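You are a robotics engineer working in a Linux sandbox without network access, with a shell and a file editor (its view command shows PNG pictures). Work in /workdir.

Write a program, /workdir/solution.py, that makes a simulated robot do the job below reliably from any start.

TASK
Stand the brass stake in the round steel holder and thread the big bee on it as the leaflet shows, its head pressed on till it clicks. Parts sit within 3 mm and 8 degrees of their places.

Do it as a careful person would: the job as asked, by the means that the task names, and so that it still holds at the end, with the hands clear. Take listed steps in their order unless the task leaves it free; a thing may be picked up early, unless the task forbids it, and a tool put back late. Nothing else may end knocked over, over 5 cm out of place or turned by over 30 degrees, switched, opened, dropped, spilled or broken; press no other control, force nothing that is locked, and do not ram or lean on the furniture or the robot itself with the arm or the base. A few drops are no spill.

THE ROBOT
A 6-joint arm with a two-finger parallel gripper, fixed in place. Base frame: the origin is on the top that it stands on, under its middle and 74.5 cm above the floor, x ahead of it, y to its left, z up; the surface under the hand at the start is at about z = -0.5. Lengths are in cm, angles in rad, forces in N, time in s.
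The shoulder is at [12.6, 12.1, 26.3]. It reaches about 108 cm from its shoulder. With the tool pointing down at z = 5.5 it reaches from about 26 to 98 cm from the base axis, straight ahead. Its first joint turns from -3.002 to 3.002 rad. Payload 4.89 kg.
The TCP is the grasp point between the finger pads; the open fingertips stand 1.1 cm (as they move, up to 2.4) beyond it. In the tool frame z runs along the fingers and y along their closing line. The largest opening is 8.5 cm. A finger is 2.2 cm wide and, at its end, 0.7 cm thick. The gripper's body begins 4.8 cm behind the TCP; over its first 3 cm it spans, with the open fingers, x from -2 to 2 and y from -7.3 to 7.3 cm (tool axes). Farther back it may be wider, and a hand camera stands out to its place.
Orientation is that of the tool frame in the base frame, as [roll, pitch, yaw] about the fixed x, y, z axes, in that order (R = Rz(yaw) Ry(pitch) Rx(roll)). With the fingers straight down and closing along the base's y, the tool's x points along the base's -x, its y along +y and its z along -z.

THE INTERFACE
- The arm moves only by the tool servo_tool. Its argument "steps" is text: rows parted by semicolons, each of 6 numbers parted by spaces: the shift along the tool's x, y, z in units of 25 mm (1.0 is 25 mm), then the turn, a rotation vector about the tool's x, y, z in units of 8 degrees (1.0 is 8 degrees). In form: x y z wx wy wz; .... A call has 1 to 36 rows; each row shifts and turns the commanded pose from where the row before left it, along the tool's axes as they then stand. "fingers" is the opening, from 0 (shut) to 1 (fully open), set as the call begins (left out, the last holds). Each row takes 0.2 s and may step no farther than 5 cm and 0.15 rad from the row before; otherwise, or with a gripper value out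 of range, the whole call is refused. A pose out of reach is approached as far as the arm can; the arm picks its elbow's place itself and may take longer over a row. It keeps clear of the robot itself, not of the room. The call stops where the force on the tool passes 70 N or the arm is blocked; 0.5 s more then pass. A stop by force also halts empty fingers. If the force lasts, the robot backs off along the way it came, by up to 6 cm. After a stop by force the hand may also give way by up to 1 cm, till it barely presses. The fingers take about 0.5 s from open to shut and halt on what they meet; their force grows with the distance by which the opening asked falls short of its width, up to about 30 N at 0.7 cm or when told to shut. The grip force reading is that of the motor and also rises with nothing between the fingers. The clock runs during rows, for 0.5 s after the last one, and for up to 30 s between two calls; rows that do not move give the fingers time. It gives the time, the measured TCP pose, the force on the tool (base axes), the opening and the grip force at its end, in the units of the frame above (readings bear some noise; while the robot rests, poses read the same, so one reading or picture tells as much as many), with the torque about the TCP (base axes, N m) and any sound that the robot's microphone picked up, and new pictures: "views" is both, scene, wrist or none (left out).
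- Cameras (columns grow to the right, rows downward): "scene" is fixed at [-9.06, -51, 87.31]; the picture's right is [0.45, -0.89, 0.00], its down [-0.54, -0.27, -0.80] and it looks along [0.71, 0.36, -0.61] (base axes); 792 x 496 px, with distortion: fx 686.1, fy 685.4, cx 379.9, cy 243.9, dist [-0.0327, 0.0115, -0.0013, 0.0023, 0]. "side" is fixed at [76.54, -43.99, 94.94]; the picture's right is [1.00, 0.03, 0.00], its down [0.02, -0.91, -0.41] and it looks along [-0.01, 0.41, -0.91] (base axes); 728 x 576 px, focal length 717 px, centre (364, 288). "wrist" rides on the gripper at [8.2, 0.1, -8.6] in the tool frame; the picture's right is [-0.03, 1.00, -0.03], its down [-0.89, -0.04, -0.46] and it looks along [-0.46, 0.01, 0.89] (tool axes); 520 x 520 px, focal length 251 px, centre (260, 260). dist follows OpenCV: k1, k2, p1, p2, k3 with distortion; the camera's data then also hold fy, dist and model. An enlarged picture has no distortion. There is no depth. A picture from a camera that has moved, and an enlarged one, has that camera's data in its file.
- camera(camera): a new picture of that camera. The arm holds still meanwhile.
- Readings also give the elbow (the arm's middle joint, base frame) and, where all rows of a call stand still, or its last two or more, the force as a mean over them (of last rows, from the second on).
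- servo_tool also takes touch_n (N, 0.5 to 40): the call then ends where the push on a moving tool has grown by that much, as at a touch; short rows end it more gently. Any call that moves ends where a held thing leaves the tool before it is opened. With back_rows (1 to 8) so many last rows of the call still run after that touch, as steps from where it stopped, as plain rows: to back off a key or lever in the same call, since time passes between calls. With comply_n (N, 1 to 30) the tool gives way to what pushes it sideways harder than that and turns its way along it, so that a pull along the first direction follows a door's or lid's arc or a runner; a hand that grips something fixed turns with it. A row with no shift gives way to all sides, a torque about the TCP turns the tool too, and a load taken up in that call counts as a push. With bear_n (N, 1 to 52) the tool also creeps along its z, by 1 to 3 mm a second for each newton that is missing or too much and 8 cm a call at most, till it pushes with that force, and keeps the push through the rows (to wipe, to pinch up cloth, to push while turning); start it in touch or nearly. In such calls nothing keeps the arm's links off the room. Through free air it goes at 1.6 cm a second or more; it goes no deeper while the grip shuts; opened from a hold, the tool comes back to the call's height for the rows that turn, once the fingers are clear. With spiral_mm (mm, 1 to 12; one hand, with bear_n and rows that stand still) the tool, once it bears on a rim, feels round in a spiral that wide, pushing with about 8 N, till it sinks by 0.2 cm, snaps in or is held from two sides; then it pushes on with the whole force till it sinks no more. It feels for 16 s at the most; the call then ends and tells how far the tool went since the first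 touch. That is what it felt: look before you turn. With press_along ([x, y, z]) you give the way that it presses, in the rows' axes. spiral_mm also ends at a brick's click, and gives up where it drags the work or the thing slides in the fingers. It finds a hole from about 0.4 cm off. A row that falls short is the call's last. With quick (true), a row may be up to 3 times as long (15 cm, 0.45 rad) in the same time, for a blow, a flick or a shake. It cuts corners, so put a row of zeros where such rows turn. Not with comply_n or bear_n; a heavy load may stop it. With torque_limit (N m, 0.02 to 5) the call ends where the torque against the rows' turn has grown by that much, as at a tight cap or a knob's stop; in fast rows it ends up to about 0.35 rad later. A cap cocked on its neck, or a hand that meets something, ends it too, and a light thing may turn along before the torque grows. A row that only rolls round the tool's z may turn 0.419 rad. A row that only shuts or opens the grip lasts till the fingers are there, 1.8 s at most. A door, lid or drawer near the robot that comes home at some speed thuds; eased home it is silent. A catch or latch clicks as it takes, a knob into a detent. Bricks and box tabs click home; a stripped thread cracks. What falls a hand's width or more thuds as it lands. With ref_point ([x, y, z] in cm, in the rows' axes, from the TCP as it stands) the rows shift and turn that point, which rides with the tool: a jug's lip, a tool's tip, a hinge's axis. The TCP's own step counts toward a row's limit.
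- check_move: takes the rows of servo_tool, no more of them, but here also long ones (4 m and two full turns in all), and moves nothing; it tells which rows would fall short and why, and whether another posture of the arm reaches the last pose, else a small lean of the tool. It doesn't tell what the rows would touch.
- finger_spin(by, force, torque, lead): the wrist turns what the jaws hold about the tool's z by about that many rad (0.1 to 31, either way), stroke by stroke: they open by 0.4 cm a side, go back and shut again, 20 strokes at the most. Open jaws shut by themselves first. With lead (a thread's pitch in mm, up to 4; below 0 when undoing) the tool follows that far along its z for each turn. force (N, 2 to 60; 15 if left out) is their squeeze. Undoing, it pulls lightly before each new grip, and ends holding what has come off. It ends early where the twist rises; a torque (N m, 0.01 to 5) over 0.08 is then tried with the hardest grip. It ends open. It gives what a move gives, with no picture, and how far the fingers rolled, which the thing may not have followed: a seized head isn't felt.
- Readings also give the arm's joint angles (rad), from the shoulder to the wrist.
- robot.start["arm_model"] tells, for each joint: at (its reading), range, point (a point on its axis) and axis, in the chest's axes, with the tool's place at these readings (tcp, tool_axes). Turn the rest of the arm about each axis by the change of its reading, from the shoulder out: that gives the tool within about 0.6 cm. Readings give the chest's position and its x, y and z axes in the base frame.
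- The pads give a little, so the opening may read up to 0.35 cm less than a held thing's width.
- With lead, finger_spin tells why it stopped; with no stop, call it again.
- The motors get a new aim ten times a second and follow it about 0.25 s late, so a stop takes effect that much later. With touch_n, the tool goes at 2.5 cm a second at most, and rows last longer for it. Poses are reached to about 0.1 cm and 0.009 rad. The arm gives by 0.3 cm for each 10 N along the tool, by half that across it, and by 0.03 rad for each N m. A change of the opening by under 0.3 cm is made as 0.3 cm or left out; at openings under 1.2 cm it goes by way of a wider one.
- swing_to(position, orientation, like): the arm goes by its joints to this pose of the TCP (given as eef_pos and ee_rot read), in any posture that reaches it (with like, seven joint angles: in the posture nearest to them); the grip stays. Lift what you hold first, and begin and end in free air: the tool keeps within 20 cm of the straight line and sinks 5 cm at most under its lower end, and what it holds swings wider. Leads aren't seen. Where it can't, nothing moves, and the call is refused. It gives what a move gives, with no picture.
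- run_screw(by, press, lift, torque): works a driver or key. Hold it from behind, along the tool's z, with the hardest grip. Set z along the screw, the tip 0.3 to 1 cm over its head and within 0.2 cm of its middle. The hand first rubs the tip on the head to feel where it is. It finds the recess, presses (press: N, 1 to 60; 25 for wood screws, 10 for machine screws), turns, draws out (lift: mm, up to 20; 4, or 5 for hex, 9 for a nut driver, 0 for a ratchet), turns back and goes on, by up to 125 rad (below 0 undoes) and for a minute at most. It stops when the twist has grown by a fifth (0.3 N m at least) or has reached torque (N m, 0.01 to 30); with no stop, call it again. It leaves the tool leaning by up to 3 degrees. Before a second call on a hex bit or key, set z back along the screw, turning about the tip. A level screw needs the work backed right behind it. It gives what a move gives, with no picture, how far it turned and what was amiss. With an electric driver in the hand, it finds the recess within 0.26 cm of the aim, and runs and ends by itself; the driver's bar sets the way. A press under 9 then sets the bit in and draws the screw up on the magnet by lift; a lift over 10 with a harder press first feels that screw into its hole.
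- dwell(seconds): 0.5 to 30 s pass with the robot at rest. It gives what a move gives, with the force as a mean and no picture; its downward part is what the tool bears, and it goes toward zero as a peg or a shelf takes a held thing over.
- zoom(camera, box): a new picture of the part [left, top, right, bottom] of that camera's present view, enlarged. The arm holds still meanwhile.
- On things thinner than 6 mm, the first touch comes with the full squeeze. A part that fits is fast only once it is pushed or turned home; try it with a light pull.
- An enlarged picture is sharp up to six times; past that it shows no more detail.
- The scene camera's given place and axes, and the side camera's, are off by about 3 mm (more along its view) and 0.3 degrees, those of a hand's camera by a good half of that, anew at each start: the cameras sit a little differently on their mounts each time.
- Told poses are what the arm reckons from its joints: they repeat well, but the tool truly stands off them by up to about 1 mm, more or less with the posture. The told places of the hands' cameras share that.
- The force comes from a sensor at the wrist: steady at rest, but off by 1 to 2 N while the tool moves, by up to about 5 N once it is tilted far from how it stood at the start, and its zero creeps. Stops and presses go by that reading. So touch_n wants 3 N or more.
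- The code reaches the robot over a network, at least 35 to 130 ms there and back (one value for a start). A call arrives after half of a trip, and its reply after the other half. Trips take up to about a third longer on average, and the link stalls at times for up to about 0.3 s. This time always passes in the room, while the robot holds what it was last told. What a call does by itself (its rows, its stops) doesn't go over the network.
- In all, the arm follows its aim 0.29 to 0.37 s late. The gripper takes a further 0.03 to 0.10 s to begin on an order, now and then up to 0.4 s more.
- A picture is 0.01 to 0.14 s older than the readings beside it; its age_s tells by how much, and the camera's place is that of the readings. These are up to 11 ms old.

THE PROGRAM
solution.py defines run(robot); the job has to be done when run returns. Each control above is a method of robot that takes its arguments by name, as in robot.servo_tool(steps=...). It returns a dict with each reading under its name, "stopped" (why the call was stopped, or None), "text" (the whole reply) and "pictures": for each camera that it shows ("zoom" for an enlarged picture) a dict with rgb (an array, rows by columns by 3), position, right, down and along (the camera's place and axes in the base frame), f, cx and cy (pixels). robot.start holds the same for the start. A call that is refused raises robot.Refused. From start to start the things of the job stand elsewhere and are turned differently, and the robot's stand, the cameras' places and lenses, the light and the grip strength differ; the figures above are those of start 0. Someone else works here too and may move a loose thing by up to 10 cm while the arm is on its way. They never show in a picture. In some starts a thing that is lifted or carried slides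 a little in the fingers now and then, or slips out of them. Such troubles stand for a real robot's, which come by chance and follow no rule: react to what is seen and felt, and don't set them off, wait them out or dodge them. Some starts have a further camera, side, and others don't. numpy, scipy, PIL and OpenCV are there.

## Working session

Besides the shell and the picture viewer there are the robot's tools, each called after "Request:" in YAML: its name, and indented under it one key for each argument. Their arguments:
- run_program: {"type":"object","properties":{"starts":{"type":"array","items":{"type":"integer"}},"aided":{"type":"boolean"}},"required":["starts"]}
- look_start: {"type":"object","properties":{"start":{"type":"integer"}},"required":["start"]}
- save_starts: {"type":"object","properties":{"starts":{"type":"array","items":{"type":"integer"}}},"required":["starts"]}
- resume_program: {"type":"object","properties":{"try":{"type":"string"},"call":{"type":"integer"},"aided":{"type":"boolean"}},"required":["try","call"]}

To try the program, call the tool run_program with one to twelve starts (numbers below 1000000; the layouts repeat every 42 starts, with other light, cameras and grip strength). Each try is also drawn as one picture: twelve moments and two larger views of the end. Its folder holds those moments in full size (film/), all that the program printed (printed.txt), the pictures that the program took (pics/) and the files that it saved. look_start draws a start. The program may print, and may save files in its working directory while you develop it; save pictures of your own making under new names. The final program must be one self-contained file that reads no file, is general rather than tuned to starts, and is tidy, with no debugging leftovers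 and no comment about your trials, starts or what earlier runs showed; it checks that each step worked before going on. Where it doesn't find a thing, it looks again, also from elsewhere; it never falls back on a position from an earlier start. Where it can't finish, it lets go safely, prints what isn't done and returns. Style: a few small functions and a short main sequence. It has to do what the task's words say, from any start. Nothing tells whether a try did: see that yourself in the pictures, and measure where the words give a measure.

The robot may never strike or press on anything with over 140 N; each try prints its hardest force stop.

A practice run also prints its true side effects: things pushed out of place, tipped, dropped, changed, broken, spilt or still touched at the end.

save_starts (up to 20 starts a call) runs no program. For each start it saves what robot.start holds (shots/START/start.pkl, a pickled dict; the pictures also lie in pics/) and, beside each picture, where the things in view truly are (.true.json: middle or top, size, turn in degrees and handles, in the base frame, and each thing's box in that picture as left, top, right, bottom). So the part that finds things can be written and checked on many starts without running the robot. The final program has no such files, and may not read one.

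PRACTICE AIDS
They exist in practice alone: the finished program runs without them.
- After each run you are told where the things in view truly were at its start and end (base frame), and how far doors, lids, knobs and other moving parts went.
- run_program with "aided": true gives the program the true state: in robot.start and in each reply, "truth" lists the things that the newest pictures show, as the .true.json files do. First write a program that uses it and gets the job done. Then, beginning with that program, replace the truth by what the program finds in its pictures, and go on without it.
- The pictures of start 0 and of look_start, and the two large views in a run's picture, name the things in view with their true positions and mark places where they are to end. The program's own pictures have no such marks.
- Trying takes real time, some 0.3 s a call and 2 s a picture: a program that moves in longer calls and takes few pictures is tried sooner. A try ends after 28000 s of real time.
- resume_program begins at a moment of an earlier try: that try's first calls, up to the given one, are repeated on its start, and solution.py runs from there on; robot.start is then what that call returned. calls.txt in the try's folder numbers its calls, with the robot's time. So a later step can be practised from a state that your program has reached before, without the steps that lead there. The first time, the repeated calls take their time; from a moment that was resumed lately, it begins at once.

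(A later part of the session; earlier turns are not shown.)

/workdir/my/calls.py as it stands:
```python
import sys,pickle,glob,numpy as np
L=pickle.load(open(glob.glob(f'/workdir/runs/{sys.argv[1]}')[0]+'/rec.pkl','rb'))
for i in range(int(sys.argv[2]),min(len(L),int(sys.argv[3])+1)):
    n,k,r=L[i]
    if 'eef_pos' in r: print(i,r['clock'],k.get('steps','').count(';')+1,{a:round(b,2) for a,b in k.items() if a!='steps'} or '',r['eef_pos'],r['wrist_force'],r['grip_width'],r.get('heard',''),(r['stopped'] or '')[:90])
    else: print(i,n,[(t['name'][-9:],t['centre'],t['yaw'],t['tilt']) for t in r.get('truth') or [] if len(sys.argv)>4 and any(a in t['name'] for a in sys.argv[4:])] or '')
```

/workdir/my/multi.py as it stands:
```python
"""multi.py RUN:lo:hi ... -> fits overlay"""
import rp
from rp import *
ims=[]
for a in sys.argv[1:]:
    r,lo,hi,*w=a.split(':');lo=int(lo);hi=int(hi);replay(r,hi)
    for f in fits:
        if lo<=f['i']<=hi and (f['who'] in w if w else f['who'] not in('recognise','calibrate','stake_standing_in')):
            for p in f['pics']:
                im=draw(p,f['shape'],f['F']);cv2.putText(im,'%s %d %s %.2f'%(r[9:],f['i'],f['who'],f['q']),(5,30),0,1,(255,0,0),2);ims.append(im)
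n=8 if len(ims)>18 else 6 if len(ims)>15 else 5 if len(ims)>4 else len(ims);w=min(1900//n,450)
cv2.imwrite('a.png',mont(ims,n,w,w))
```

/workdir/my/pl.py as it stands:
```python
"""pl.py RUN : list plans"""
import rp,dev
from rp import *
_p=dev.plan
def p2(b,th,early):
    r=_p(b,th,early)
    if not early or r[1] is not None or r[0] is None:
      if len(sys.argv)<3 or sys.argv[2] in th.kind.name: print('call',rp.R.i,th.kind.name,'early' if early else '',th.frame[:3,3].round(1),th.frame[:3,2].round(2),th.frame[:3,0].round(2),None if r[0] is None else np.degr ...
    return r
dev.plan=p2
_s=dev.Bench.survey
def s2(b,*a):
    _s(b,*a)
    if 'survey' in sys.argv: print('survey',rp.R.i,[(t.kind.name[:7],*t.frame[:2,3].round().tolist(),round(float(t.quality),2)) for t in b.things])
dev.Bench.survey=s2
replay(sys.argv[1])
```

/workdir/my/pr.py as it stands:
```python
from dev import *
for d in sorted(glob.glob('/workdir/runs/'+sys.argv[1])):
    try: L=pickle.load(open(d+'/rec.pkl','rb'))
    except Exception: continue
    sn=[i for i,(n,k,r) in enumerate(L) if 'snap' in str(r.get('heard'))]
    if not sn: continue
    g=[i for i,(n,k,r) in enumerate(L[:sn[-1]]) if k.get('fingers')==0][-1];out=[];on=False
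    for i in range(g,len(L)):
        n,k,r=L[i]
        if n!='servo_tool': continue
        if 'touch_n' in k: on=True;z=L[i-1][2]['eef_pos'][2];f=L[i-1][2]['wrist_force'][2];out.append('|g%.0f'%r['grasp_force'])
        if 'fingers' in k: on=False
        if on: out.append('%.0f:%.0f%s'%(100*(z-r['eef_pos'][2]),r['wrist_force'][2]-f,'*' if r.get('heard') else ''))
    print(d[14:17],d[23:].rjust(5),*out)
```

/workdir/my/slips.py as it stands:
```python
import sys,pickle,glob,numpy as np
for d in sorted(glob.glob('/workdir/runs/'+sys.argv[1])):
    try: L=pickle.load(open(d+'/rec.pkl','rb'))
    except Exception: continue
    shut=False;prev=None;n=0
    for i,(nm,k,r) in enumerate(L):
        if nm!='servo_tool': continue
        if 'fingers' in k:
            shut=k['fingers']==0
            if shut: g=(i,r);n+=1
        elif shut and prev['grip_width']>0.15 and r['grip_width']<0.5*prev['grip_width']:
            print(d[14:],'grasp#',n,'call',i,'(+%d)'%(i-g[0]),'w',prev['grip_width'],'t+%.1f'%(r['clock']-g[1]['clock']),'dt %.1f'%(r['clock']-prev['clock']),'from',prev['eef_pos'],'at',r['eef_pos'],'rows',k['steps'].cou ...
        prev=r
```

Request:
run_program:
  starts: [15,29,31,34,36,37,38,39,40,41]
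  aided: true

```text
start 15: the program ran to its end; ended at 494 s after 322 calls; force stops 0; side effects: none; picture: runs/026_start15/film.png
truly, at the start (base frame, cm): round steel holder middle [83.4, 17.2, 1.0], turned 10.0 degrees; brass stake middle [93.4, 17.9, 7.9], turned -45.0 degrees; tapered tail bead middle [71.0, 8.4, 0.3], turned -161.0 degrees; flat bead middle [98.7, 14.5, -0.1], turned -106.0 degrees; flat bead middle [72.0, 13.2, -0.1], turned 149.0 degrees; flat bead middle [87.7, 1.7, -0.1], turned -30.0 degrees; pair of large wings middle [65.4, 24.9, 0.0], turned -170.0 degrees; barrel bead middle [98.7, 4.9, 0.1], turned -31.0 degrees; bee head middle [89.5, 9.1, 0.5], turned 33.0 degrees; cutter leaflet middle [38.7, 37.2, 12.6], turned 1.0 degrees; round punch middle [29.7, 16.0, 2.3], turned 1.0 degrees; round punch middle [29.6, 20.6, 2.3], turned 1.0 degrees; can strip middle [47.6, 20.4, 0.6], turned -3.0 degrees; round punch middle [29.8, 11.4, 2.3], turned 1.0 degrees; strip rest middle [47.6, 20.4, -0.1], turned -3.0 degrees; cutter die middle [47.7, 10.7, 1.8], turned 6.0 degrees
truly, at the end (base frame, cm): round steel holder middle [83.4, 17.2, 1.0], turned 10.0 degrees; brass stake middle [83.6, 17.2, 7.9], turned -40.0 degrees; tapered tail bead middle [83.6, 17.2, 7.9], turned 149.0 degrees; flat bead middle [83.7, 17.2, 9.5], turned 106.0 degrees; flat bead middle [83.8, 17.2, 10.6], turned 152.0 degrees; flat bead middle [83.8, 17.2, 11.6], turned -20.0 degrees; pair of large wings middle [83.9, 16.3, 12.8], turned 179.0 degrees; barrel bead middle [83.9, 17.1, 14.1], turned 163.0 degrees; bee head middle [84.0, 17.1, 16.6], turned -180.0 degrees; wooden stake rest middle [93.3, 18.1, 0.8], turned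 5.0 degrees; bee leaflet middle [84.7, 38.3, 12.6], turned 1.0 degrees; thumb nut middle [66.8, 18.8, 0.0], turned 44.0 degrees; thumb nut middle [62.9, 1.0, 0.0], turned 80.0 degrees
Setback: the barrel bead slipped out of the fingers.

start 29: the program ran to its end; ended at 451 s after 298 calls; force stops 0; side effects: none; picture: runs/026_start29/film.png
truly, at the start (base frame, cm): round steel holder middle [28.4, -66.7, 1.5], turned -54.0 degrees; brass stake middle [29.6, -78.6, 8.4], turned -96.0 degrees; tapered tail bead middle [17.9, -64.6, 0.8], turned -50.0 degrees; flat bead middle [7.5, -62.1, 0.3], turned 92.0 degrees; flat bead middle [18.7, -78.0, 0.3], turned -136.0 degrees; flat bead middle [22.8, -58.0, 0.3], turned 78.0 degrees; pair of large wings middle [23.6, -93.0, 0.4], turned 160.0 degrees; barrel bead middle [33.4, -87.9, 0.6], turned 57.0 degrees; bee head middle [30.1, -55.8, 1.0], turned 75.0 degrees; cutter leaflet middle [40.7, -25.3, 13.0], turned -77.0 degrees; round punch middle [22.6, -19.9, 2.8], turned -77.0 degrees; can strip middle [26.8, -38.1, 1.0], turned -80.0 degrees; round punch middle [18.2, -20.9, 2.8], turned -77.0 degrees; strip rest middle [26.8, -38.1, 0.4], turned -80.0 degrees; round punch middle [13.7, -22.0, 2.8], turned -77.0 degrees; punch stand middle [11.4, -22.5, 0.6], turned -77.0 degrees
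truly, at the end (base frame, cm): round steel holder middle [28.4, -66.7, 1.5], turned -54.0 degrees; brass stake middle [28.4, -66.5, 8.4], turned -94.0 degrees; tapered tail bead middle [28.4, -66.5, 8.4], turned -43.0 degrees; flat bead middle [28.5, -66.4, 12.1], turned 113.0 degrees; flat bead middle [28.5, -66.4, 11.0], turned -125.0 degrees; flat bead middle [28.5, -66.4, 9.9], turned 90.0 degrees; pair of large wings middle [29.3, -66.2, 13.3], turned -79.0 degrees; barrel bead middle [28.5, -66.3, 14.5], turned 168.0 degrees; bee head middle [28.5, -66.2, 17.0], turned -79.0 degrees; wooden stake rest middle [29.5, -78.7, 1.3], turned -109.0 degrees; thumb nut middle [22.6, -49.7, 0.5], turned -14.0 degrees; thumb nut middle [10.4, -54.5, 0.5], turned 53.0 degrees; bee leaflet middle [51.7, -79.5, 13.0], turned -78.0 degrees; cutter die middle [14.9, -40.2, 2.3], turned -85.0 degrees; can strip middle [26.8, -38.1, 1.0], turned -80.0 degrees; strip rest middle [26.8, -38.1, 0.4], turned -80.0 degrees
Setback: the head is no longer where it was seen.

start 31: the program ran to its end; ended at 408 s after 247 calls; force stops 0; side effects: none; picture: runs/026_start31/film.png
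truly, at the start (base frame, cm): round steel holder middle [18.5, -64.9, 0.8], turned -70.0 degrees; brass stake middle [6.2, -68.2, 7.7], turned -76.0 degrees; tapered tail bead middle [24.9, -70.9, 0.1], turned -70.0 degrees; flat bead middle [-0.4, -51.0, -0.3], turned 88.0 degrees; flat bead middle [17.4, -52.9, -0.3], turned -80.0 degrees; flat bead middle [3.2, -60.0, -0.3], turned 24.0 degrees; pair of large wings middle [18.3, -84.4, -0.2], turned 110.0 degrees; barrel bead middle [22.7, -59.0, -0.1], turned 35.0 degrees; bee head middle [14.0, -71.9, 0.3], turned -17.0 degrees; wooden stake rest middle [6.0, -68.5, 0.6], turned -110.0 degrees; thumb nut middle [4.5, -47.3, -0.2], turned 5.0 degrees; thumb nut middle [11.7, -47.7, -0.2], turned 20.0 degrees; guide plate middle [-4.8, -34.2, -0.2], turned -85.0 degrees; cutter die middle [7.7, -33.4, 1.6], turned -75.0 degrees
truly, at the end (base frame, cm): round steel holder middle [18.5, -64.9, 0.8], turned -70.0 degrees; brass stake middle [18.2, -64.8, 7.7], turned -67.0 degrees; tapered tail bead middle [18.2, -64.8, 7.7], turned -71.0 degrees; flat bead middle [18.2, -64.8, 9.3], turned 17.0 degrees; flat bead middle [18.1, -64.8, 10.4], turned -80.0 degrees; flat bead middle [18.0, -64.8, 11.4], turned 44.0 degrees; pair of large wings middle [17.2, -64.8, 12.6], turned 89.0 degrees; barrel bead middle [18.0, -64.8, 13.9], turned 55.0 degrees; bee head middle [17.9, -64.8, 16.4], turned 89.0 degrees; bee leaflet middle [39.8, -72.6, 12.4], turned -88.0 degrees; wooden stake rest middle [5.9, -68.5, 0.6], turned -110.0 degrees; thumb nut middle [11.7, -47.7, -0.2], turned 20.0 degrees; thumb nut middle [4.5, -47.3, -0.2], turned 5.0 degrees

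start 34: the program ran to its end; ended at 714 s after 434 calls; force stops 0; side effects: none; picture: runs/026_start34/film.png
truly, at the start (base frame, cm): round steel holder middle [13.6, -90.3, 1.4], turned -45.0 degrees; brass stake middle [22.7, -75.2, 8.3], turned -43.0 degrees; tapered tail bead middle [14.1, -70.6, 0.7], turned 52.0 degrees; flat bead middle [30.3, -49.9, 0.2], turned 79.0 degrees; flat bead middle [33.4, -75.3, 0.2], turned 100.0 degrees; flat bead middle [24.1, -62.2, 0.2], turned -147.0 degrees; pair of large wings middle [7.6, -63.4, 0.3], turned -175.0 degrees; barrel bead middle [27.9, -69.2, 0.5], turned 124.0 degrees; bee head middle [16.1, -78.3, 0.9], turned -1.0 degrees
truly, at the end (base frame, cm): round steel holder middle [13.6, -90.3, 1.4], turned -45.0 degrees; brass stake middle [13.5, -90.1, 8.3], turned -7.0 degrees; tapered tail bead middle [13.5, -90.1, 8.3], turned 57.0 degrees; flat bead middle [13.5, -90.0, 9.8], turned 17.0 degrees; flat bead middle [13.5, -90.0, 10.9], turned 90.0 degrees; flat bead middle [13.5, -90.0, 12.0], turned -146.0 degrees; pair of large wings middle [14.2, -89.5, 13.2], turned -60.0 degrees; barrel bead middle [13.5, -89.8, 14.4], turned 104.0 degrees; bee head middle [13.4, -89.8, 16.9], turned -61.0 degrees; wooden stake rest middle [22.3, -75.4, 1.2], turned -85.0 degrees; thumb nut middle [9.3, -57.9, 0.4], turned 7.0 degrees; thumb nut middle [16.7, -56.5, 0.4], turned -8.0 degrees; bee leaflet middle [48.1, -66.2, 13.0], turned -75.0 degrees
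Setback: the stake sits badly in the fingers.
Setback: the stake is no longer where it was seen.
Setback: the stake is no longer where it was seen.
Setback: the stake is no longer where it was seen.

start 36: the program ran to its end; ended at 504 s after 313 calls; force stops 0; side effects: none; picture: runs/026_start36/film.png
truly, at the start (base frame, cm): round steel holder middle [20.9, -78.1, 1.7], turned -91.0 degrees; brass stake middle [27.4, -86.8, 8.6], turned -95.0 degrees; tapered tail bead middle [9.2, -71.7, 1.0], turned -26.0 degrees; flat bead middle [25.3, -92.8, 0.5], turned 7.0 degrees; flat bead middle [7.1, -79.5, 0.5], turned 41.0 degrees; flat bead middle [29.6, -72.4, 0.5], turned 96.0 degrees; pair of large wings middle [19.1, -95.3, 0.6], turned -101.0 degrees; barrel bead middle [18.3, -68.6, 0.8], turned 125.0 degrees; bee head middle [11.3, -88.6, 1.2], turned 116.0 degrees; guide plate middle [6.1, -44.9, 0.7], turned -77.0 degrees; round punch middle [3.0, -28.4, 3.0], turned -82.0 degrees; round punch middle [-1.6, -29.1, 3.0], turned -82.0 degrees; cutter die middle [17.0, -43.0, 2.5], turned -88.0 degrees; round punch middle [7.5, -27.8, 3.0], turned -82.0 degrees; thumb nut middle [9.1, -59.7, 0.7], turned 41.0 degrees; round punch middle [12.1, -27.1, 3.0], turned -82.0 degrees
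truly, at the end (base frame, cm): round steel holder middle [20.9, -78.1, 1.7], turned -91.0 degrees; brass stake middle [20.8, -78.3, 8.6], turned -103.0 degrees; tapered tail bead middle [20.7, -78.3, 8.6], turned -13.0 degrees; flat bead middle [20.7, -78.5, 12.3], turned 169.0 degrees; flat bead middle [20.7, -78.4, 11.2], turned 52.0 degrees; flat bead middle [20.7, -78.4, 10.1], turned 79.0 degrees; pair of large wings middle [19.8, -78.5, 13.5], turned 89.0 degrees; barrel bead middle [20.6, -78.6, 14.7], turned 124.0 degrees; bee head middle [20.7, -78.6, 17.2], turned 90.0 degrees; wooden stake rest middle [27.2, -86.8, 1.5], turned -95.0 degrees; thumb nut middle [9.1, -59.7, 0.7], turned 41.0 degrees; thumb nut middle [23.3, -60.3, 0.7], turned -42.0 degrees; bee leaflet middle [45.7, -77.4, 13.3], turned -80.0 degrees
Setback: the head is no longer where it was seen.

start 37: the program ran to its end; ended at 399 s after 260 calls; force stops 0; side effects: none; picture: runs/026_start37/film.png
truly, at the start (base frame, cm): round steel holder middle [73.1, 6.1, 0.9], turned -41.0 degrees; brass stake middle [84.3, -1.4, 7.8], turned -29.0 degrees; tapered tail bead middle [92.9, 6.6, 0.2], turned 90.0 degrees; flat bead middle [58.5, -6.5, -0.3], turned -25.0 degrees; flat bead middle [85.4, 6.9, -0.3], turned -152.0 degrees; flat bead middle [57.8, 10.3, -0.3], turned -154.0 degrees; pair of large wings middle [53.8, -14.4, -0.2], turned -167.0 degrees; barrel bead middle [70.1, -10.8, 0.0], turned 17.0 degrees; bee head middle [64.1, -11.1, 0.4], turned -132.0 degrees; cutter leaflet middle [31.4, 26.6, 12.5], turned -4.0 degrees; can strip middle [37.1, 10.2, 0.4], turned -7.0 degrees; strip rest middle [37.1, 10.2, -0.2], turned -7.0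 degrees; round punch middle [20.8, 11.0, 2.2], turned -4.0 degrees; round punch middle [20.4, 6.4, 2.2], turned -4.0 degrees; cutter die middle [38.0, -2.1, 1.7], turned -14.0 degrees; round punch middle [20.1, 1.8, 2.2], turned -4.0 degrees
truly, at the end (base frame, cm): round steel holder middle [73.1, 6.1, 0.9], turned -41.0 degrees; brass stake middle [73.2, 6.4, 7.8], turned -27.0 degrees; tapered tail bead middle [73.2, 6.3, 7.8], turned 81.0 degrees; flat bead middle [73.3, 6.5, 11.5], turned -16.0 degrees; flat bead middle [73.3, 6.4, 10.4], turned -121.0 degrees; flat bead middle [73.3, 6.4, 9.3], turned -162.0 degrees; pair of large wings middle [73.2, 5.7, 12.7], turned 171.0 degrees; barrel bead middle [73.4, 6.6, 13.9], turned 26.0 degrees; bee head middle [73.4, 6.6, 16.4], turned 170.0 degrees; wooden stake rest middle [84.3, -1.6, 0.7], turned -29.0 degrees; bee leaflet middle [77.1, 24.0, 12.5], turned -5.0 degrees; thumb nut middle [54.5, 0.9, -0.1], turned 51.0 degrees; thumb nut middle [51.6, -9.0, -0.1], turned 94.0 degrees

start 38: the program ran to its end; ended at 582 s after 360 calls; force stops 0; side effects: none; picture: runs/026_start38/film.png
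truly, at the start (base frame, cm): round steel holder middle [-0.2, 76.6, 1.6], turned -91.0 degrees; brass stake middle [-1.5, 95.5, 8.5], turned 116.0 degrees; tapered tail bead middle [19.8, 74.4, 0.9], turned -77.0 degrees; flat bead middle [11.3, 70.3, 0.5], turned -78.0 degrees; flat bead middle [9.2, 92.7, 0.5], turned -113.0 degrees; flat bead middle [-4.8, 67.0, 0.5], turned -13.0 degrees; pair of large wings middle [8.0, 83.2, 0.6], turned 76.0 degrees; barrel bead middle [-2.6, 83.4, 0.7], turned 45.0 degrees; bee head middle [19.1, 82.1, 1.1], turned 150.0 degrees; cutter leaflet middle [-27.4, 41.8, 13.2], turned 81.0 degrees; round punch middle [-12.7, 30.0, 2.9], turned 81.0 degrees; can strip middle [-9.7, 46.2, 1.2], turned 81.0 degrees; strip rest middle [-9.7, 46.2, 0.5], turned 81.0 degrees; round punch middle [-8.1, 29.3, 2.9], turned 81.0 degrees; round punch middle [-3.6, 28.6, 2.9], turned 81.0 degrees; cutter die middle [-0.4, 45.1, 2.4], turned 89.0 degrees
truly, at the end (base frame, cm): round steel holder middle [5.2, 73.5, 1.6], turned -94.0 degrees; brass stake middle [5.0, 73.6, 8.5], turned 165.0 degrees; tapered tail bead middle [5.0, 73.6, 8.5], turned -67.0 degrees; flat bead middle [4.8, 73.7, 12.2], turned -129.0 degrees; flat bead middle [4.8, 73.7, 11.1], turned 6.0 degrees; flat bead middle [4.9, 73.6, 10.0], turned -22.0 degrees; pair of large wings middle [4.0, 73.8, 13.4], turned 80.0 degrees; barrel bead middle [4.7, 73.8, 14.7], turned 46.0 degrees; bee head middle [4.7, 73.8, 17.2], turned 80.0 degrees; thumb nut middle [2.3, 60.3, 0.6], turned -153.0 degrees; thumb nut middle [9.9, 56.6, 0.6], turned -170.0 degrees; bee leaflet middle [-18.7, 87.3, 13.2], turned 80.0 degrees; cutter die middle [-0.4, 45.1, 2.4], turned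 89.0 degrees; can strip middle [-9.7, 46.2, 1.2], turned 81.0 degrees; wooden stake rest middle [-1.6, 95.5, 1.4], turned 116.0 degrees; strip rest middle [-9.7, 46.2, 0.5], turned 81.0 degrees
Setback: the holder is no longer where it was seen.

start 39: the program ran to its end; ended at 419 s after 278 calls; force stops 0; side effects: none; picture: runs/026_start39/film.png
truly, at the start (base frame, cm): round steel holder middle [66.8, 17.8, 1.2], turned 61.0 degrees; brass stake middle [88.0, 23.8, 8.0], turned 41.0 degrees; tapered tail bead middle [68.6, 28.5, 0.5], turned 76.0 degrees; flat bead middle [79.1, 23.6, 0.0], turned -45.0 degrees; flat bead middle [73.0, 5.6, 0.0], turned 63.0 degrees; flat bead middle [96.0, 16.1, 0.0], turned 115.0 degrees; pair of large wings middle [81.0, 15.1, 0.1], turned -11.0 degrees; barrel bead middle [59.4, 3.9, 0.3], turned 129.0 degrees; bee head middle [89.1, 8.3, 0.7], turned 38.0 degrees; guide plate middle [40.1, -1.0, 0.2], turned 15.0 degrees; thumb nut middle [53.5, 7.0, 0.2], turned 108.0 degrees; round punch middle [23.0, -1.2, 2.5], turned 4.0 degrees; round punch middle [22.7, 3.4, 2.5], turned 4.0 degrees; cutter die middle [40.9, 15.7, 2.0], turned 5.0 degrees; round punch middle [22.4, 7.9, 2.5], turned 4.0 degrees; thumb nut middle [55.8, 15.6, 0.2], turned 116.0 degrees
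truly, at the end (base frame, cm): round steel holder middle [66.8, 17.8, 1.2], turned 61.0 degrees; brass stake middle [66.8, 18.0, 8.1], turned 32.0 degrees; tapered tail bead middle [66.8, 18.0, 8.0], turned 56.0 degrees; flat bead middle [66.8, 18.0, 9.6], turned -54.0 degrees; flat bead middle [66.8, 18.1, 10.7], turned 74.0 degrees; flat bead middle [66.8, 18.1, 11.8], turned -146.0 degrees; pair of large wings middle [66.8, 19.0, 12.9], turned 0.0 degrees; barrel bead middle [66.8, 18.2, 14.2], turned 140.0 degrees; bee head middle [66.8, 18.3, 16.7], turned -1.0 degrees; thumb nut middle [55.8, 15.6, 0.2], turned 116.0 degrees; thumb nut middle [53.5, 7.0, 0.2], turned 108.0 degrees; wooden stake rest middle [88.2, 23.8, 1.0], turned 7.0 degrees; bee leaflet middle [78.6, 43.2, 12.7], turned 4.0 degrees; cutter die middle [40.9, 15.7, 2.0], turned 5.0 degrees
Setback: the head slipped out of the fingers.

start 40: the program ran to its end; ended at 371 s after 233 calls; force stops 0; side effects: none; picture: runs/026_start40/film.png
truly, at the start (base frame, cm): round steel holder middle [71.0, 13.1, 1.1], turned -170.0 degrees; brass stake middle [84.9, 15.9, 8.0], turned -23.0 degrees; tapered tail bead middle [71.9, -4.7, 0.4], turned -169.0 degrees; flat bead middle [80.7, -7.6, -0.1], turned -177.0 degrees; flat bead middle [95.5, 8.9, -0.1], turned -174.0 degrees; flat bead middle [54.1, 16.8, -0.1], turned 28.0 degrees; pair of large wings middle [73.6, 2.5, 0.0], turned -1.0 degrees; barrel bead middle [87.1, 8.5, 0.2], turned 86.0 degrees; bee head middle [63.3, 0.7, 0.6], turned 126.0 degrees; round punch middle [24.1, -9.0, 2.4], turned 3.0 degrees; guide plate middle [40.7, -5.0, 0.1], turned 12.0 degrees; thumb nut middle [56.4, -5.0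, 0.1], turned 76.0 degrees; round punch middle [23.8, -4.4, 2.4], turned 3.0 degrees
truly, at the end (base frame, cm): round steel holder middle [71.0, 13.1, 1.1], turned -170.0 degrees; brass stake middle [71.2, 13.1, 8.0], turned -23.0 degrees; tapered tail bead middle [71.3, 13.1, 8.0], turned -145.0 degrees; flat bead middle [71.4, 13.0, 11.7], turned -157.0 degrees; flat bead middle [71.3, 13.0, 10.6], turned -174.0 degrees; flat bead middle [71.3, 13.0, 9.5], turned 17.0 degrees; pair of large wings middle [71.4, 13.8, 12.9], turned 0.0 degrees; barrel bead middle [71.5, 13.0, 14.1], turned 96.0 degrees; bee head middle [71.6, 13.0, 16.6], turned 0.0 degrees; bee leaflet middle [83.2, 31.6, 12.6], turned 6.0 degrees; wooden stake rest middle [84.9, 15.7, 0.9], turned -23.0 degrees; thumb nut middle [55.2, 5.2, 0.1], turned 133.0 degrees; thumb nut middle [56.4, -5.0, 0.1], turned 76.0 degrees

start 41: the program ran to its end; ended at 504 s after 306 calls; force stops 0; side effects: none; picture: runs/026_start41/film.png
truly, at the start (base frame, cm): round steel holder middle [100.5, -16.7, 0.8], turned -147.0 degrees; brass stake middle [88.3, -11.4, 7.7], turned -2.0 degrees; tapered tail bead middle [90.7, -5.7, 0.1], turned 1.0 degrees; flat bead middle [79.7, -3.3, -0.4], turned 60.0 degrees; flat bead middle [61.7, -22.5, -0.4], turned 124.0 degrees; flat bead middle [69.1, -16.6, -0.4], turned -170.0 degrees; pair of large wings middle [66.5, -5.4, -0.3], turned -66.0 degrees; barrel bead middle [78.1, -14.0, -0.1], turned -35.0 degrees; bee head middle [75.2, -24.6, 0.3], turned 170.0 degrees; guide plate middle [40.6, -14.0, -0.2], turned -14.0 degrees; cutter die middle [42.2, -5.6, 1.6], turned -14.0 degrees; thumb nut middle [59.4,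 -16.8, -0.2], turned 85.0 degrees; round punch middle [22.3, -14.4, 2.1], turned -11.0 degrees; round punch middle [23.2, -9.9, 2.1], turned -11.0 degrees; round punch middle [24.1, -5.4, 2.1], turned -11.0 degrees; can strip middle [41.7, 3.0, 0.3], turned -16.0 degrees
truly, at the end (base frame, cm): round steel holder middle [100.5, -16.7, 0.8], turned -147.0 degrees; brass stake middle [100.7, -16.9, 7.7], turned -10.0 degrees; tapered tail bead middle [100.8, -16.9, 7.7], turned 87.0 degrees; flat bead middle [100.8, -16.9, 9.2], turned -146.0 degrees; flat bead middle [100.8, -16.9, 10.3], turned -69.0 degrees; flat bead middle [100.8, -16.9, 11.4], turned 2.0 degrees; pair of large wings middle [100.3, -17.6, 12.6], turned 137.0 degrees; barrel bead middle [100.9, -17.0, 13.8], turned 128.0 degrees; bee head middle [101.0, -17.0, 16.3], turned 130.0 degrees; wooden stake rest middle [88.0, -11.6, 0.6], turned 33.0 degrees; bee leaflet middle [87.6, 12.0, 12.3], turned -15.0 degrees
Setback: the head slipped out of the fingers.
```

```bash
cd /workdir/my; python hp.py '026*' | cut -c1-200; python pr.py '026_start41'; python pl.py 026_start34 stake; python slips.py '026*' | cut -c1-250
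```

```text
026    15 turn360(30) lean  2 d+0 t2 [F13 w2.40>2.40] d+1 t7 [F18 w1.00>1.04*] d+1 t3
026    29 turn170(20) lean -1 d+0 t2 [F14 w2.36>2.36] d+1 t1 [F17 w0.92>1.01*] d+0 t2
026    31 turn  1( 1) lean -0 d-1 t3 [F12 w2.40>2.40*] d+0 t2
026    34 turn259(19) lean 10 d+1 t2 [F10 w2.36>2.36*] d-1 t2
026    36 turn  0( 0) lean  1 d+0 t1 [F16 w2.40>2.40] d+0 t8 [F16 w1.00>1.05*] d+1 t3
026    37 turn359(29) lean  1 d+0 t1 [F10 w2.40>2.40*] d-1 t2
026    38 turn270(30) lean  2 d+0 t3 [F16 w2.39>2.39*] d+0 t2
026    39 turn151( 1) lean  0 d-1 t0 [F15 w2.36>2.36] d-1 t8 [F41 w0.92>0.95*] d-1 t2
026    40 turn230(20) lean  1 d+0 t2 [F15 w2.40>2.40*] d+0 t2
026    41 turn194(14) lean 19 d-4 t3 [F21 w2.37>2.37] d-6 t5 [F21 w1.04>1.12*] d-7 t2
026    41 |g32 80:0 81:3 78:4 79:7 79:8 79:9 80:13 81:14 81:17 82:18 81:21 147:14 145:8 |g1 207:0 207:2 211:6 212:7 214:9 214:12 216:12 217:15 217:16 218:19 219:21 265:16* 261:8
call 81 stake  [ 22.8 -75.2   0.3] [-0.02 -0.    1.  ] [1.   0.   0.02] [ 90. -10.] None
Setback: the stake sits badly in the fingers.
call 137 stake  [ 14.8 -64.8   0.6] [ 0.62 -0.78 -0.05] [0.78 0.62 0.  ] [170. -10.] [ 29.3 -54.3   0.6]
Setback: the stake is no longer where it was seen.
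call 169 stake  [ 14.8 -64.7   0.6] [ 0.54 -0.84 -0.05] [0.84 0.54 0.  ] [ 0. 10.] [  1.6 -76.5   0.6]
Setback: the stake is no longer where it was seen.
call 202 stake  [ 14.9 -64.8   0.6] [ 0.55 -0.83 -0.05] [0.84 0.55 0.  ] [180.  20.] [ 30.  -54.1   0.6]
call 216 stake  [ 30.  -54.1   0.6] [ 0.16 -0.99 -0.05] [0.99 0.16 0.  ] [180.  45.] None
Setback: the stake is no longer where it was seen.
call 257 stake  [ 32.5 -67.2   0.6] [-0.22  0.97 -0.05] [-0.98 -0.22  0.  ] [  0. -30.] None
026_start15 grasp# 8 call 222 (+2) w 2.84 t+6.7 dt 5.0 from [98.56, 4.66, 5.5] at [91.67, 6.86, 14.25] rows 32 stopped in row 22: the held thing left t None
026_start39 grasp# 1 call 44 (+2) w 2.39 t+3.7 dt 2.0 from [89.49, 7.76, 5.71] at [84.23, 5.85, 5.65] rows 25 stopped in row 7: the held thing left th None
026_start41 grasp# 1 call 46 (+2) w 2.39 t+6.2 dt 4.5 from [75.46, -23.73, 5.15] at [89.71, -26.54, 5.64] rows 22 stopped in row 20: the held thing left t None
```

```bash
cd /workdir/my; python calls.py 026_start34 81 112 stake; python calls.py 026_start34 200 222 "brass"; python multi.py 026_start34:84:102 026_start34:138:141 026_start34:170:173 026_start34:203:220 >/dev/null
```

```text
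81 151.4 6  [22.87, -55.53, 6.1] [0.1, 0.7, -0.1] 3.88  
82 154.6 8  [22.98, -55.51, 31.09] [-0.7, 0.6, -0.4] 3.88  
83 158.4 16 {'fingers': 0.22} [22.5, -75.32, 19.72] [0.1, 0.1, 0.7] 1.89  
84 159.8 3  [27.99, -76.96, 21.64] [-0.1, 0.1, 0.3] 1.89  
85 zoom [('ass stake', [22.7, -75.2, 8.3], -43.0, 1), ('take rest', [22.8, -75.1, 1.2], -87.0, 0)]
86 161.4 4  [16.91, -77.11, 21.44] [0.6, 0.2, 0.3] 1.89  
87 zoom [('ass stake', [22.7, -75.2, 8.3], -43.0, 1), ('take rest', [22.8, -75.1, 1.2], -87.0, 0)]
88 163.0 3  [22.54, -75.24, 19.79] [0.4, 0.0, 0.7] 1.89  
89 165.9 3 {'touch_n': 5} [22.52, -75.19, 14.71] [0.0, 0.1, 0.7] 1.89  
90 167.2 2 {'fingers': 0.0} [22.53, -75.18, 14.71] [0.3, -0.2, 0.6] 0.41  
91 168.9 5  [22.43, -75.14, 18.15] [0.4, 0.0, -0.6] 0.41  
92 171.9 11  [13.46, -90.63, 20.2] [0.4, -2.8, 15.6] 0.44  
93 zoom [('ass stake', [14.0, -89.3, 11.0], -46.0, 11), ('take rest', [22.3, -76.2, 1.2], -86.0, 0)]
94 zoom [('ass stake', [14.0, -89.3, 11.0], -46.0, 11), ('take rest', [22.3, -76.2, 1.2], -86.0, 0)]
95 zoom [('ass stake', [14.0, -89.3, 11.0], -46.0, 11), ('take rest', [22.3, -76.2, 1.2], -86.0, 0)]
96 176.7 11  [22.64, -74.95, 17.3] [0.1, 0.5, 0.6] 0.41  
97 zoom [('ass stake', [22.8, -77.1, 8.7], -76.0, 18), ('take rest', [22.3, -76.2, 1.2], -86.0, 0)]
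98 zoom [('ass stake', [22.8, -77.1, 8.7], -76.0, 18), ('take rest', [22.3, -76.2, 1.2], -86.0, 0)]
99 179.8 4  [22.41, -76.21, 20.25] [0.4, -0.2, -0.5] 0.41  
100 181.2 2 {'touch_n': 4} [22.39, -76.24, 19.47] [0.8, -0.1, 0.4] 0.41  stopped in row 1: the force on the tool changed by as much as was asked; the commanded pos
101 182.5 2 {'fingers': 0.22} [22.39, -76.24, 19.46] [1.0, 0.0, -0.2] 1.89  
102 183.8 3  [22.41, -76.21, 21.21] [0.3, -0.2, -0.6] 1.89  
103 185.5 5  [22.42, -76.26, 30.95] [0.1, -0.8, -0.1] 1.89  
104 187.2 5  [22.43, -76.25, 31.03] [0.6, -0.5, -0.4] 1.89  
105 190.8 14 {'fingers': 1.0} [10.14, -45.11, 30.94] [0.1, -0.2, 0.5] 8.52  
106 zoom [('ass stake', [17.5, -68.5, 1.6], -168.0, 103)]
107 zoom [('ass stake', [17.5, -68.5, 1.6], -168.0, 103)]
108 zoom [('ass stake', [17.5, -68.5, 1.6], -168.0, 103)]
109 zoom [('ass stake', [17.5, -68.5, 1.6], -168.0, 103)]
110 zoom [('ass stake', [17.5, -68.5, 1.6], -168.0, 103)]
111 zoom [('ass stake', [17.5, -68.5, 1.6], -168.0, 103)]
112 zoom [('ass stake', [17.5, -68.5, 1.6], -168.0, 103)]
200 338.8 5  [15.02, -83.83, 30.98] [0.4, 0.3, 0.4] 8.52  
201 341.3 9 {'fingers': 1.0} [28.63, -81.15, 31.06] [0.2, 0.1, 0.4] 8.52  
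202 zoom [('ass stake', [17.5, -68.5, 1.6], -168.0, 103)]
203 347.9 5  [28.62, -81.15, 31.06] [0.2, 0.0, 0.6] 8.52  
204 351.2 13 {'fingers': 0.22} [19.94, -72.59, 7.55] [0.8, 0.3, -0.7] 1.96  
205 zoom [('ass stake', [17.5, -68.5, 1.6], -168.0, 103)]
206 352.4 2  [19.92, -72.18, 7.47] [0.8, 0.2, -0.8] 1.96  
207 355.3 3 {'touch_n': 5} [20.0, -72.19, 2.53] [0.8, 0.8, 0.1] 1.96  
208 356.6 2 {'fingers': 0.0} [19.99, -72.19, 2.52] [0.6, 0.5, 0.1] 0.36  
209 358.3 5  [19.98, -72.22, 5.99] [0.9, 0.6, -1.2] 0.36  
210 360.8 9  [31.5, -63.2, 5.96] [0.5, 0.1, -0.7] 0.36  
211 zoom [('ass stake', [30.8, -58.8, 5.0], 166.0, 103)]
212 zoom [('ass stake', [30.8, -58.8, 5.0], 166.0, 103)]
213 362.5 2  [31.6, -63.24, 4.96] [0.6, -0.2, -1.1] 0.36  
214 364.7 2 {'touch_n': 4} [31.58, -63.4, 2.35] [0.7, 0.1, 0.3] 0.36  stopped in row 2: the force on the tool changed by as much as was asked; the commanded pos
215 366.0 2 {'fingers': 0.22} [31.58, -63.4, 2.36] [0.6, 0.0, -0.1] 1.89  
216 367.9 6  [31.57, -63.38, 6.6] [0.5, 0.0, -1.0] 1.89  
217 370.4 8  [31.55, -63.43, 31.05] [0.7, -0.1, -0.7] 1.89  
218 373.2 11 {'fingers': 0.22} [31.65, -63.87, 7.32] [0.8, 0.7, -1.6] 1.89  
219 zoom [('ass stake', [30.8, -59.1, 0.2], -171.0, 92)]
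220 375.7 8  [30.28, -60.49, 31.02] [0.8, 0.7, -1.1] 1.89  
221 377.4 5  [30.29, -60.5, 31.0] [0.8, 0.3, -1.2] 1.89  
222 380.5 12 {'fingers': 1.0} [10.14, -45.07, 31.01] [0.3, -0.5, 0.3] 8.48  
```

View /workdir/my/a.png

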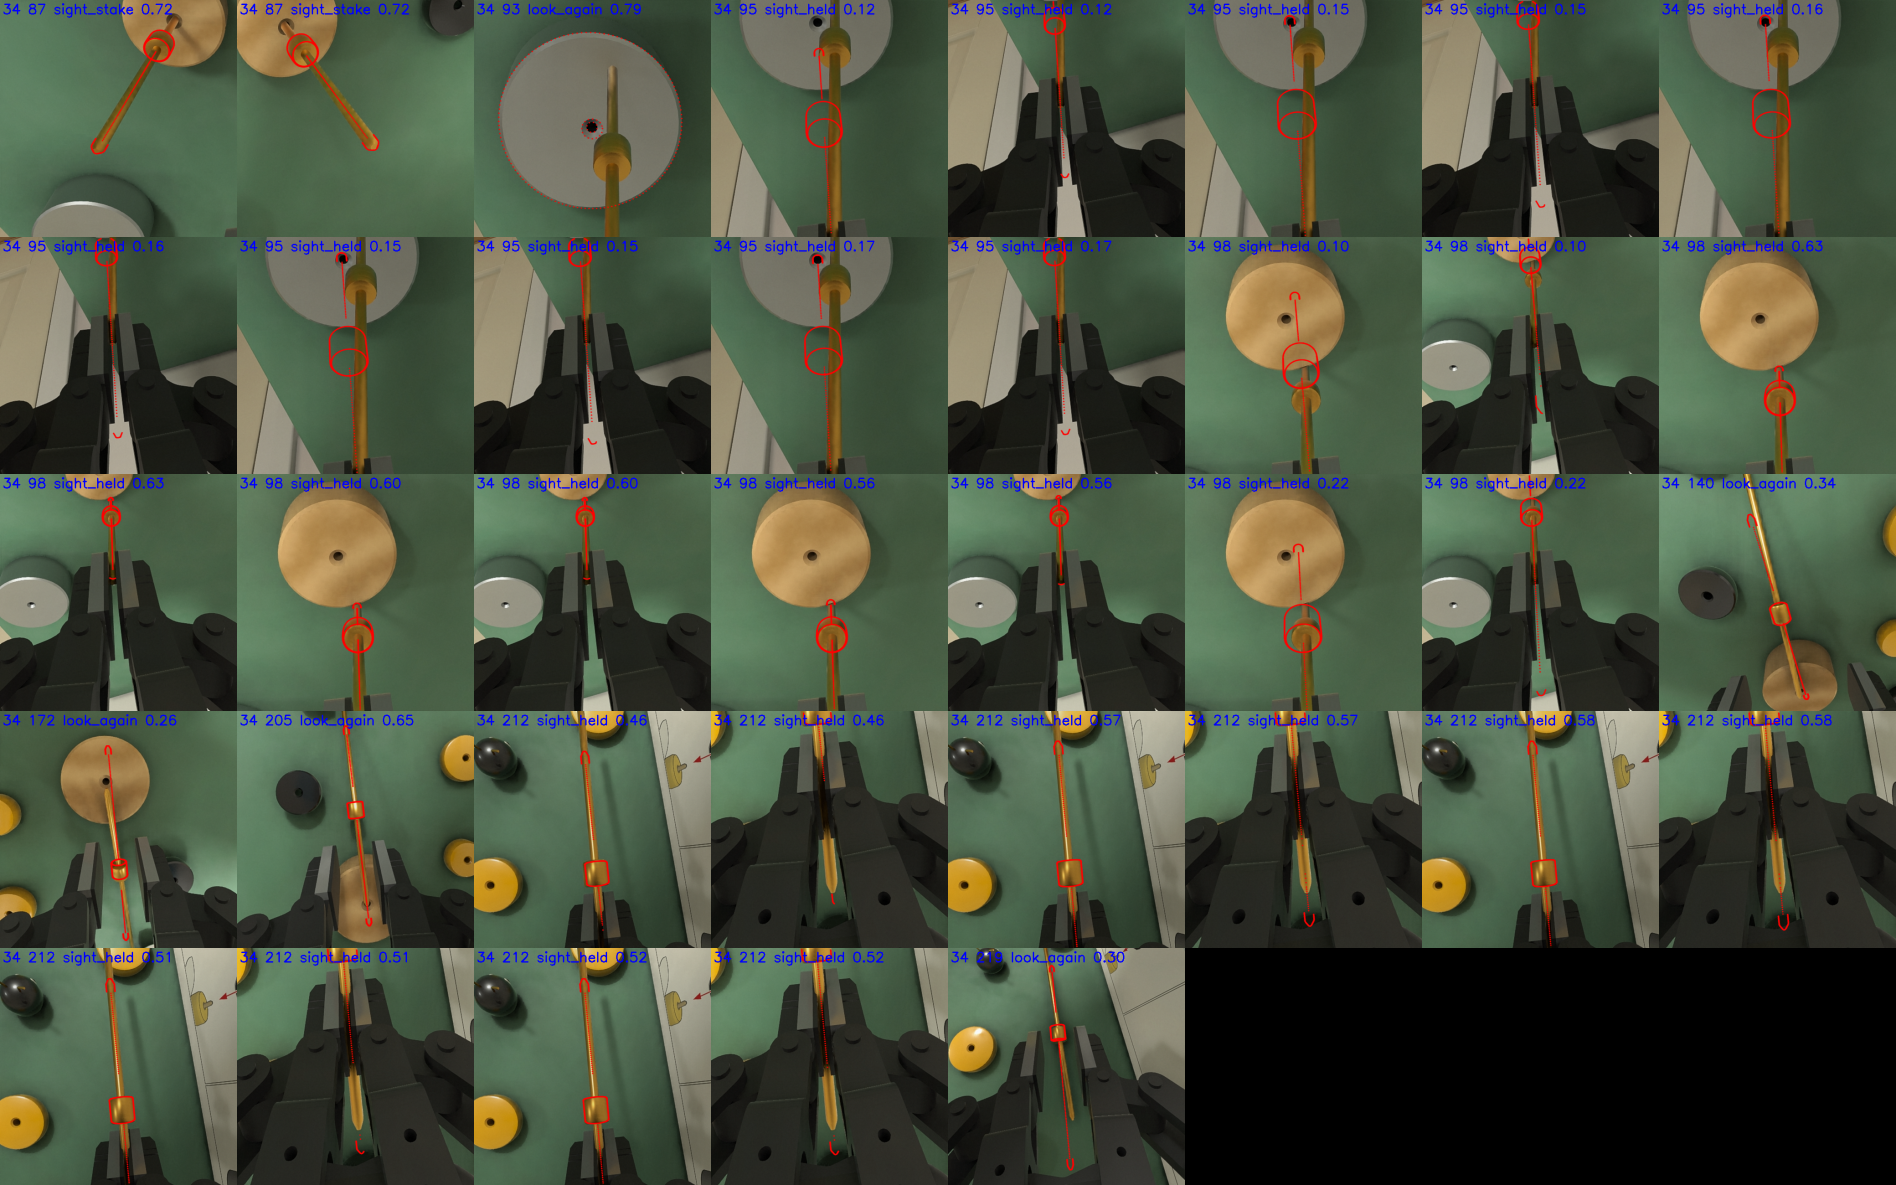

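```bash
cd /workdir/my; python calls.py 026_start41 250 306 wings head | grep -v "^2[789][0-9] [0-9.]* 2  " | cut -c1-200; python multi.py 026_start41:252:275 >/dev/null; python err.py '026*' -q | tail -30 | cut -c1-200
```

```text
250 zoom [('rge wings', [100.2, -17.7, 12.6], 135.0, 2), ('bee head', [75.0, -24.0, 0.8], 84.0, 0)]
251 437.7 4  [95.02, -19.69, 21.47] [0.5, 1.1, -0.6] 4.45  
252 zoom [('rge wings', [100.2, -17.7, 12.6], 135.0, 2), ('bee head', [75.0, -24.0, 0.8], 84.0, 0)]
253 439.7 5  [95.04, -19.64, 30.98] [1.2, 0.7, -0.8] 4.45  
254 443.2 14 {'fingers': 0.46} [75.06, -23.59, 7.02] [-0.4, 0.4, 0.0] 3.95  
255 zoom [('rge wings', [100.2, -17.7, 12.6], 135.0, 2), ('bee head', [75.0, -24.0, 0.8], 84.0, 0)]
256 444.6 2  [75.0, -23.35, 5.66] [0.2, 0.4, -0.3] 3.95  
257 446.9 2 {'touch_n': 5} [75.0, -23.35, 2.12] [-0.4, 0.1, -0.2] 3.95  
258 448.1 2 {'fingers': 0.0} [75.0, -23.35, 2.12] [-0.5, 0.1, -0.3] 2.37  
259 449.8 5  [75.04, -23.41, 5.59] [-1.0, -0.1, -1.0] 2.37  
260 454.5 20  [100.4, -16.9, 20.2] [0.9, 1.2, -0.2] 2.37  
261 455.8 3  [101.59, -11.1, 21.2] [0.4, 0.9, -1.3] 2.37  
262 zoom [('rge wings', [100.2, -17.7, 12.6], 135.0, 2), ('bee head', [102.0, -11.4, 19.6], 134.0, 3)]
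263 457.3 4  [95.25, -20.02, 21.24] [1.2, 0.9, -0.8] 2.37  
264 zoom [('rge wings', [100.2, -17.7, 12.6], 135.0, 2), ('bee head', [95.6, -20.2, 19.4], 131.0, 3)]
265 zoom [('rge wings', [100.2, -17.7, 12.6], 135.0, 2), ('bee head', [95.6, -20.2, 19.4], 131.0, 3)]
266 459.3 4  [100.23, -16.78, 19.9] [0.2, 1.4, -0.5] 2.37  
267 460.7 2 {'touch_n': 4} [100.22, -16.7, 19.1] [0.2, 0.9, 0.0] 2.37  stopped in row 2: the force on the tool changed by as much as was asked; the commanded pos
268 461.8 2  [100.12, -16.77, 19.09] [0.3, 1.5, 2.9] 2.37  
269 462.9 2  [100.22, -16.73, 19.12] [0.5, 0.9, 3.5] 2.37  
280 475.3 2 {'fingers': 0.46} [100.04, -16.64, 18.5] [0.8, 1.5, -0.6] 3.85  
282 477.6 3  [101.62, -11.05, 22.03] [0.3, 0.8, -1.4] 3.85  
283 zoom [('rge wings', [100.2, -17.7, 12.6], 135.0, 2), ('bee head', [100.6, -17.2, 16.8], 129.0, 5)]
284 479.2 4  [94.86, -19.76, 22.02] [0.9, 1.7, -1.2] 3.85  
285 zoom [('rge wings', [100.2, -17.7, 12.6], 135.0, 2), ('bee head', [100.6, -17.2, 16.8], 129.0, 5)]
286 481.0 5  [94.84, -19.74, 31.01] [0.9, 1.8, -1.2] 3.85  
287 483.1 7 {'fingers': 0.12} [100.69, -17.04, 21.85] [0.6, 1.1, -0.4] 1.04  
288 484.9 2 {'touch_n': 4} [100.67, -17.05, 19.78] [0.6, 0.9, 0.1] 1.04  stopped in row 2: the force on the tool changed by as much as was asked; the commanded pos
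300 497.8 2  [100.59, -17.06, 19.24] [0.1, 0.8, 7.9] 1.12  
301 498.9 2 {'fingers': 0.46} [100.6, -17.11, 21.37] [1.2, 1.0, -1.0] 3.87  
302 500.2 3  [102.73, -11.48, 22.33] [0.5, 0.6, -1.3] 3.87  
303 zoom [('rge wings', [100.3, -17.6, 12.6], 137.0, 2), ('bee head', [101.0, -17.0, 16.3], 130.0, 2)]
304 501.7 4  [95.04, -19.31, 22.41] [1.0, 1.1, -0.9] 3.87  
305 zoom [('rge wings', [100.3, -17.6, 12.6], 137.0, 2), ('bee head', [101.0, -17.0, 16.3], 130.0, 2)]
306 503.6 5  [95.04, -19.27, 30.98] [0.2, 1.1, -1.5] 3.87  
Still running in the background as job /tmp/bash_jobs.1000/5e10dab0b084 (pid 6924).
```

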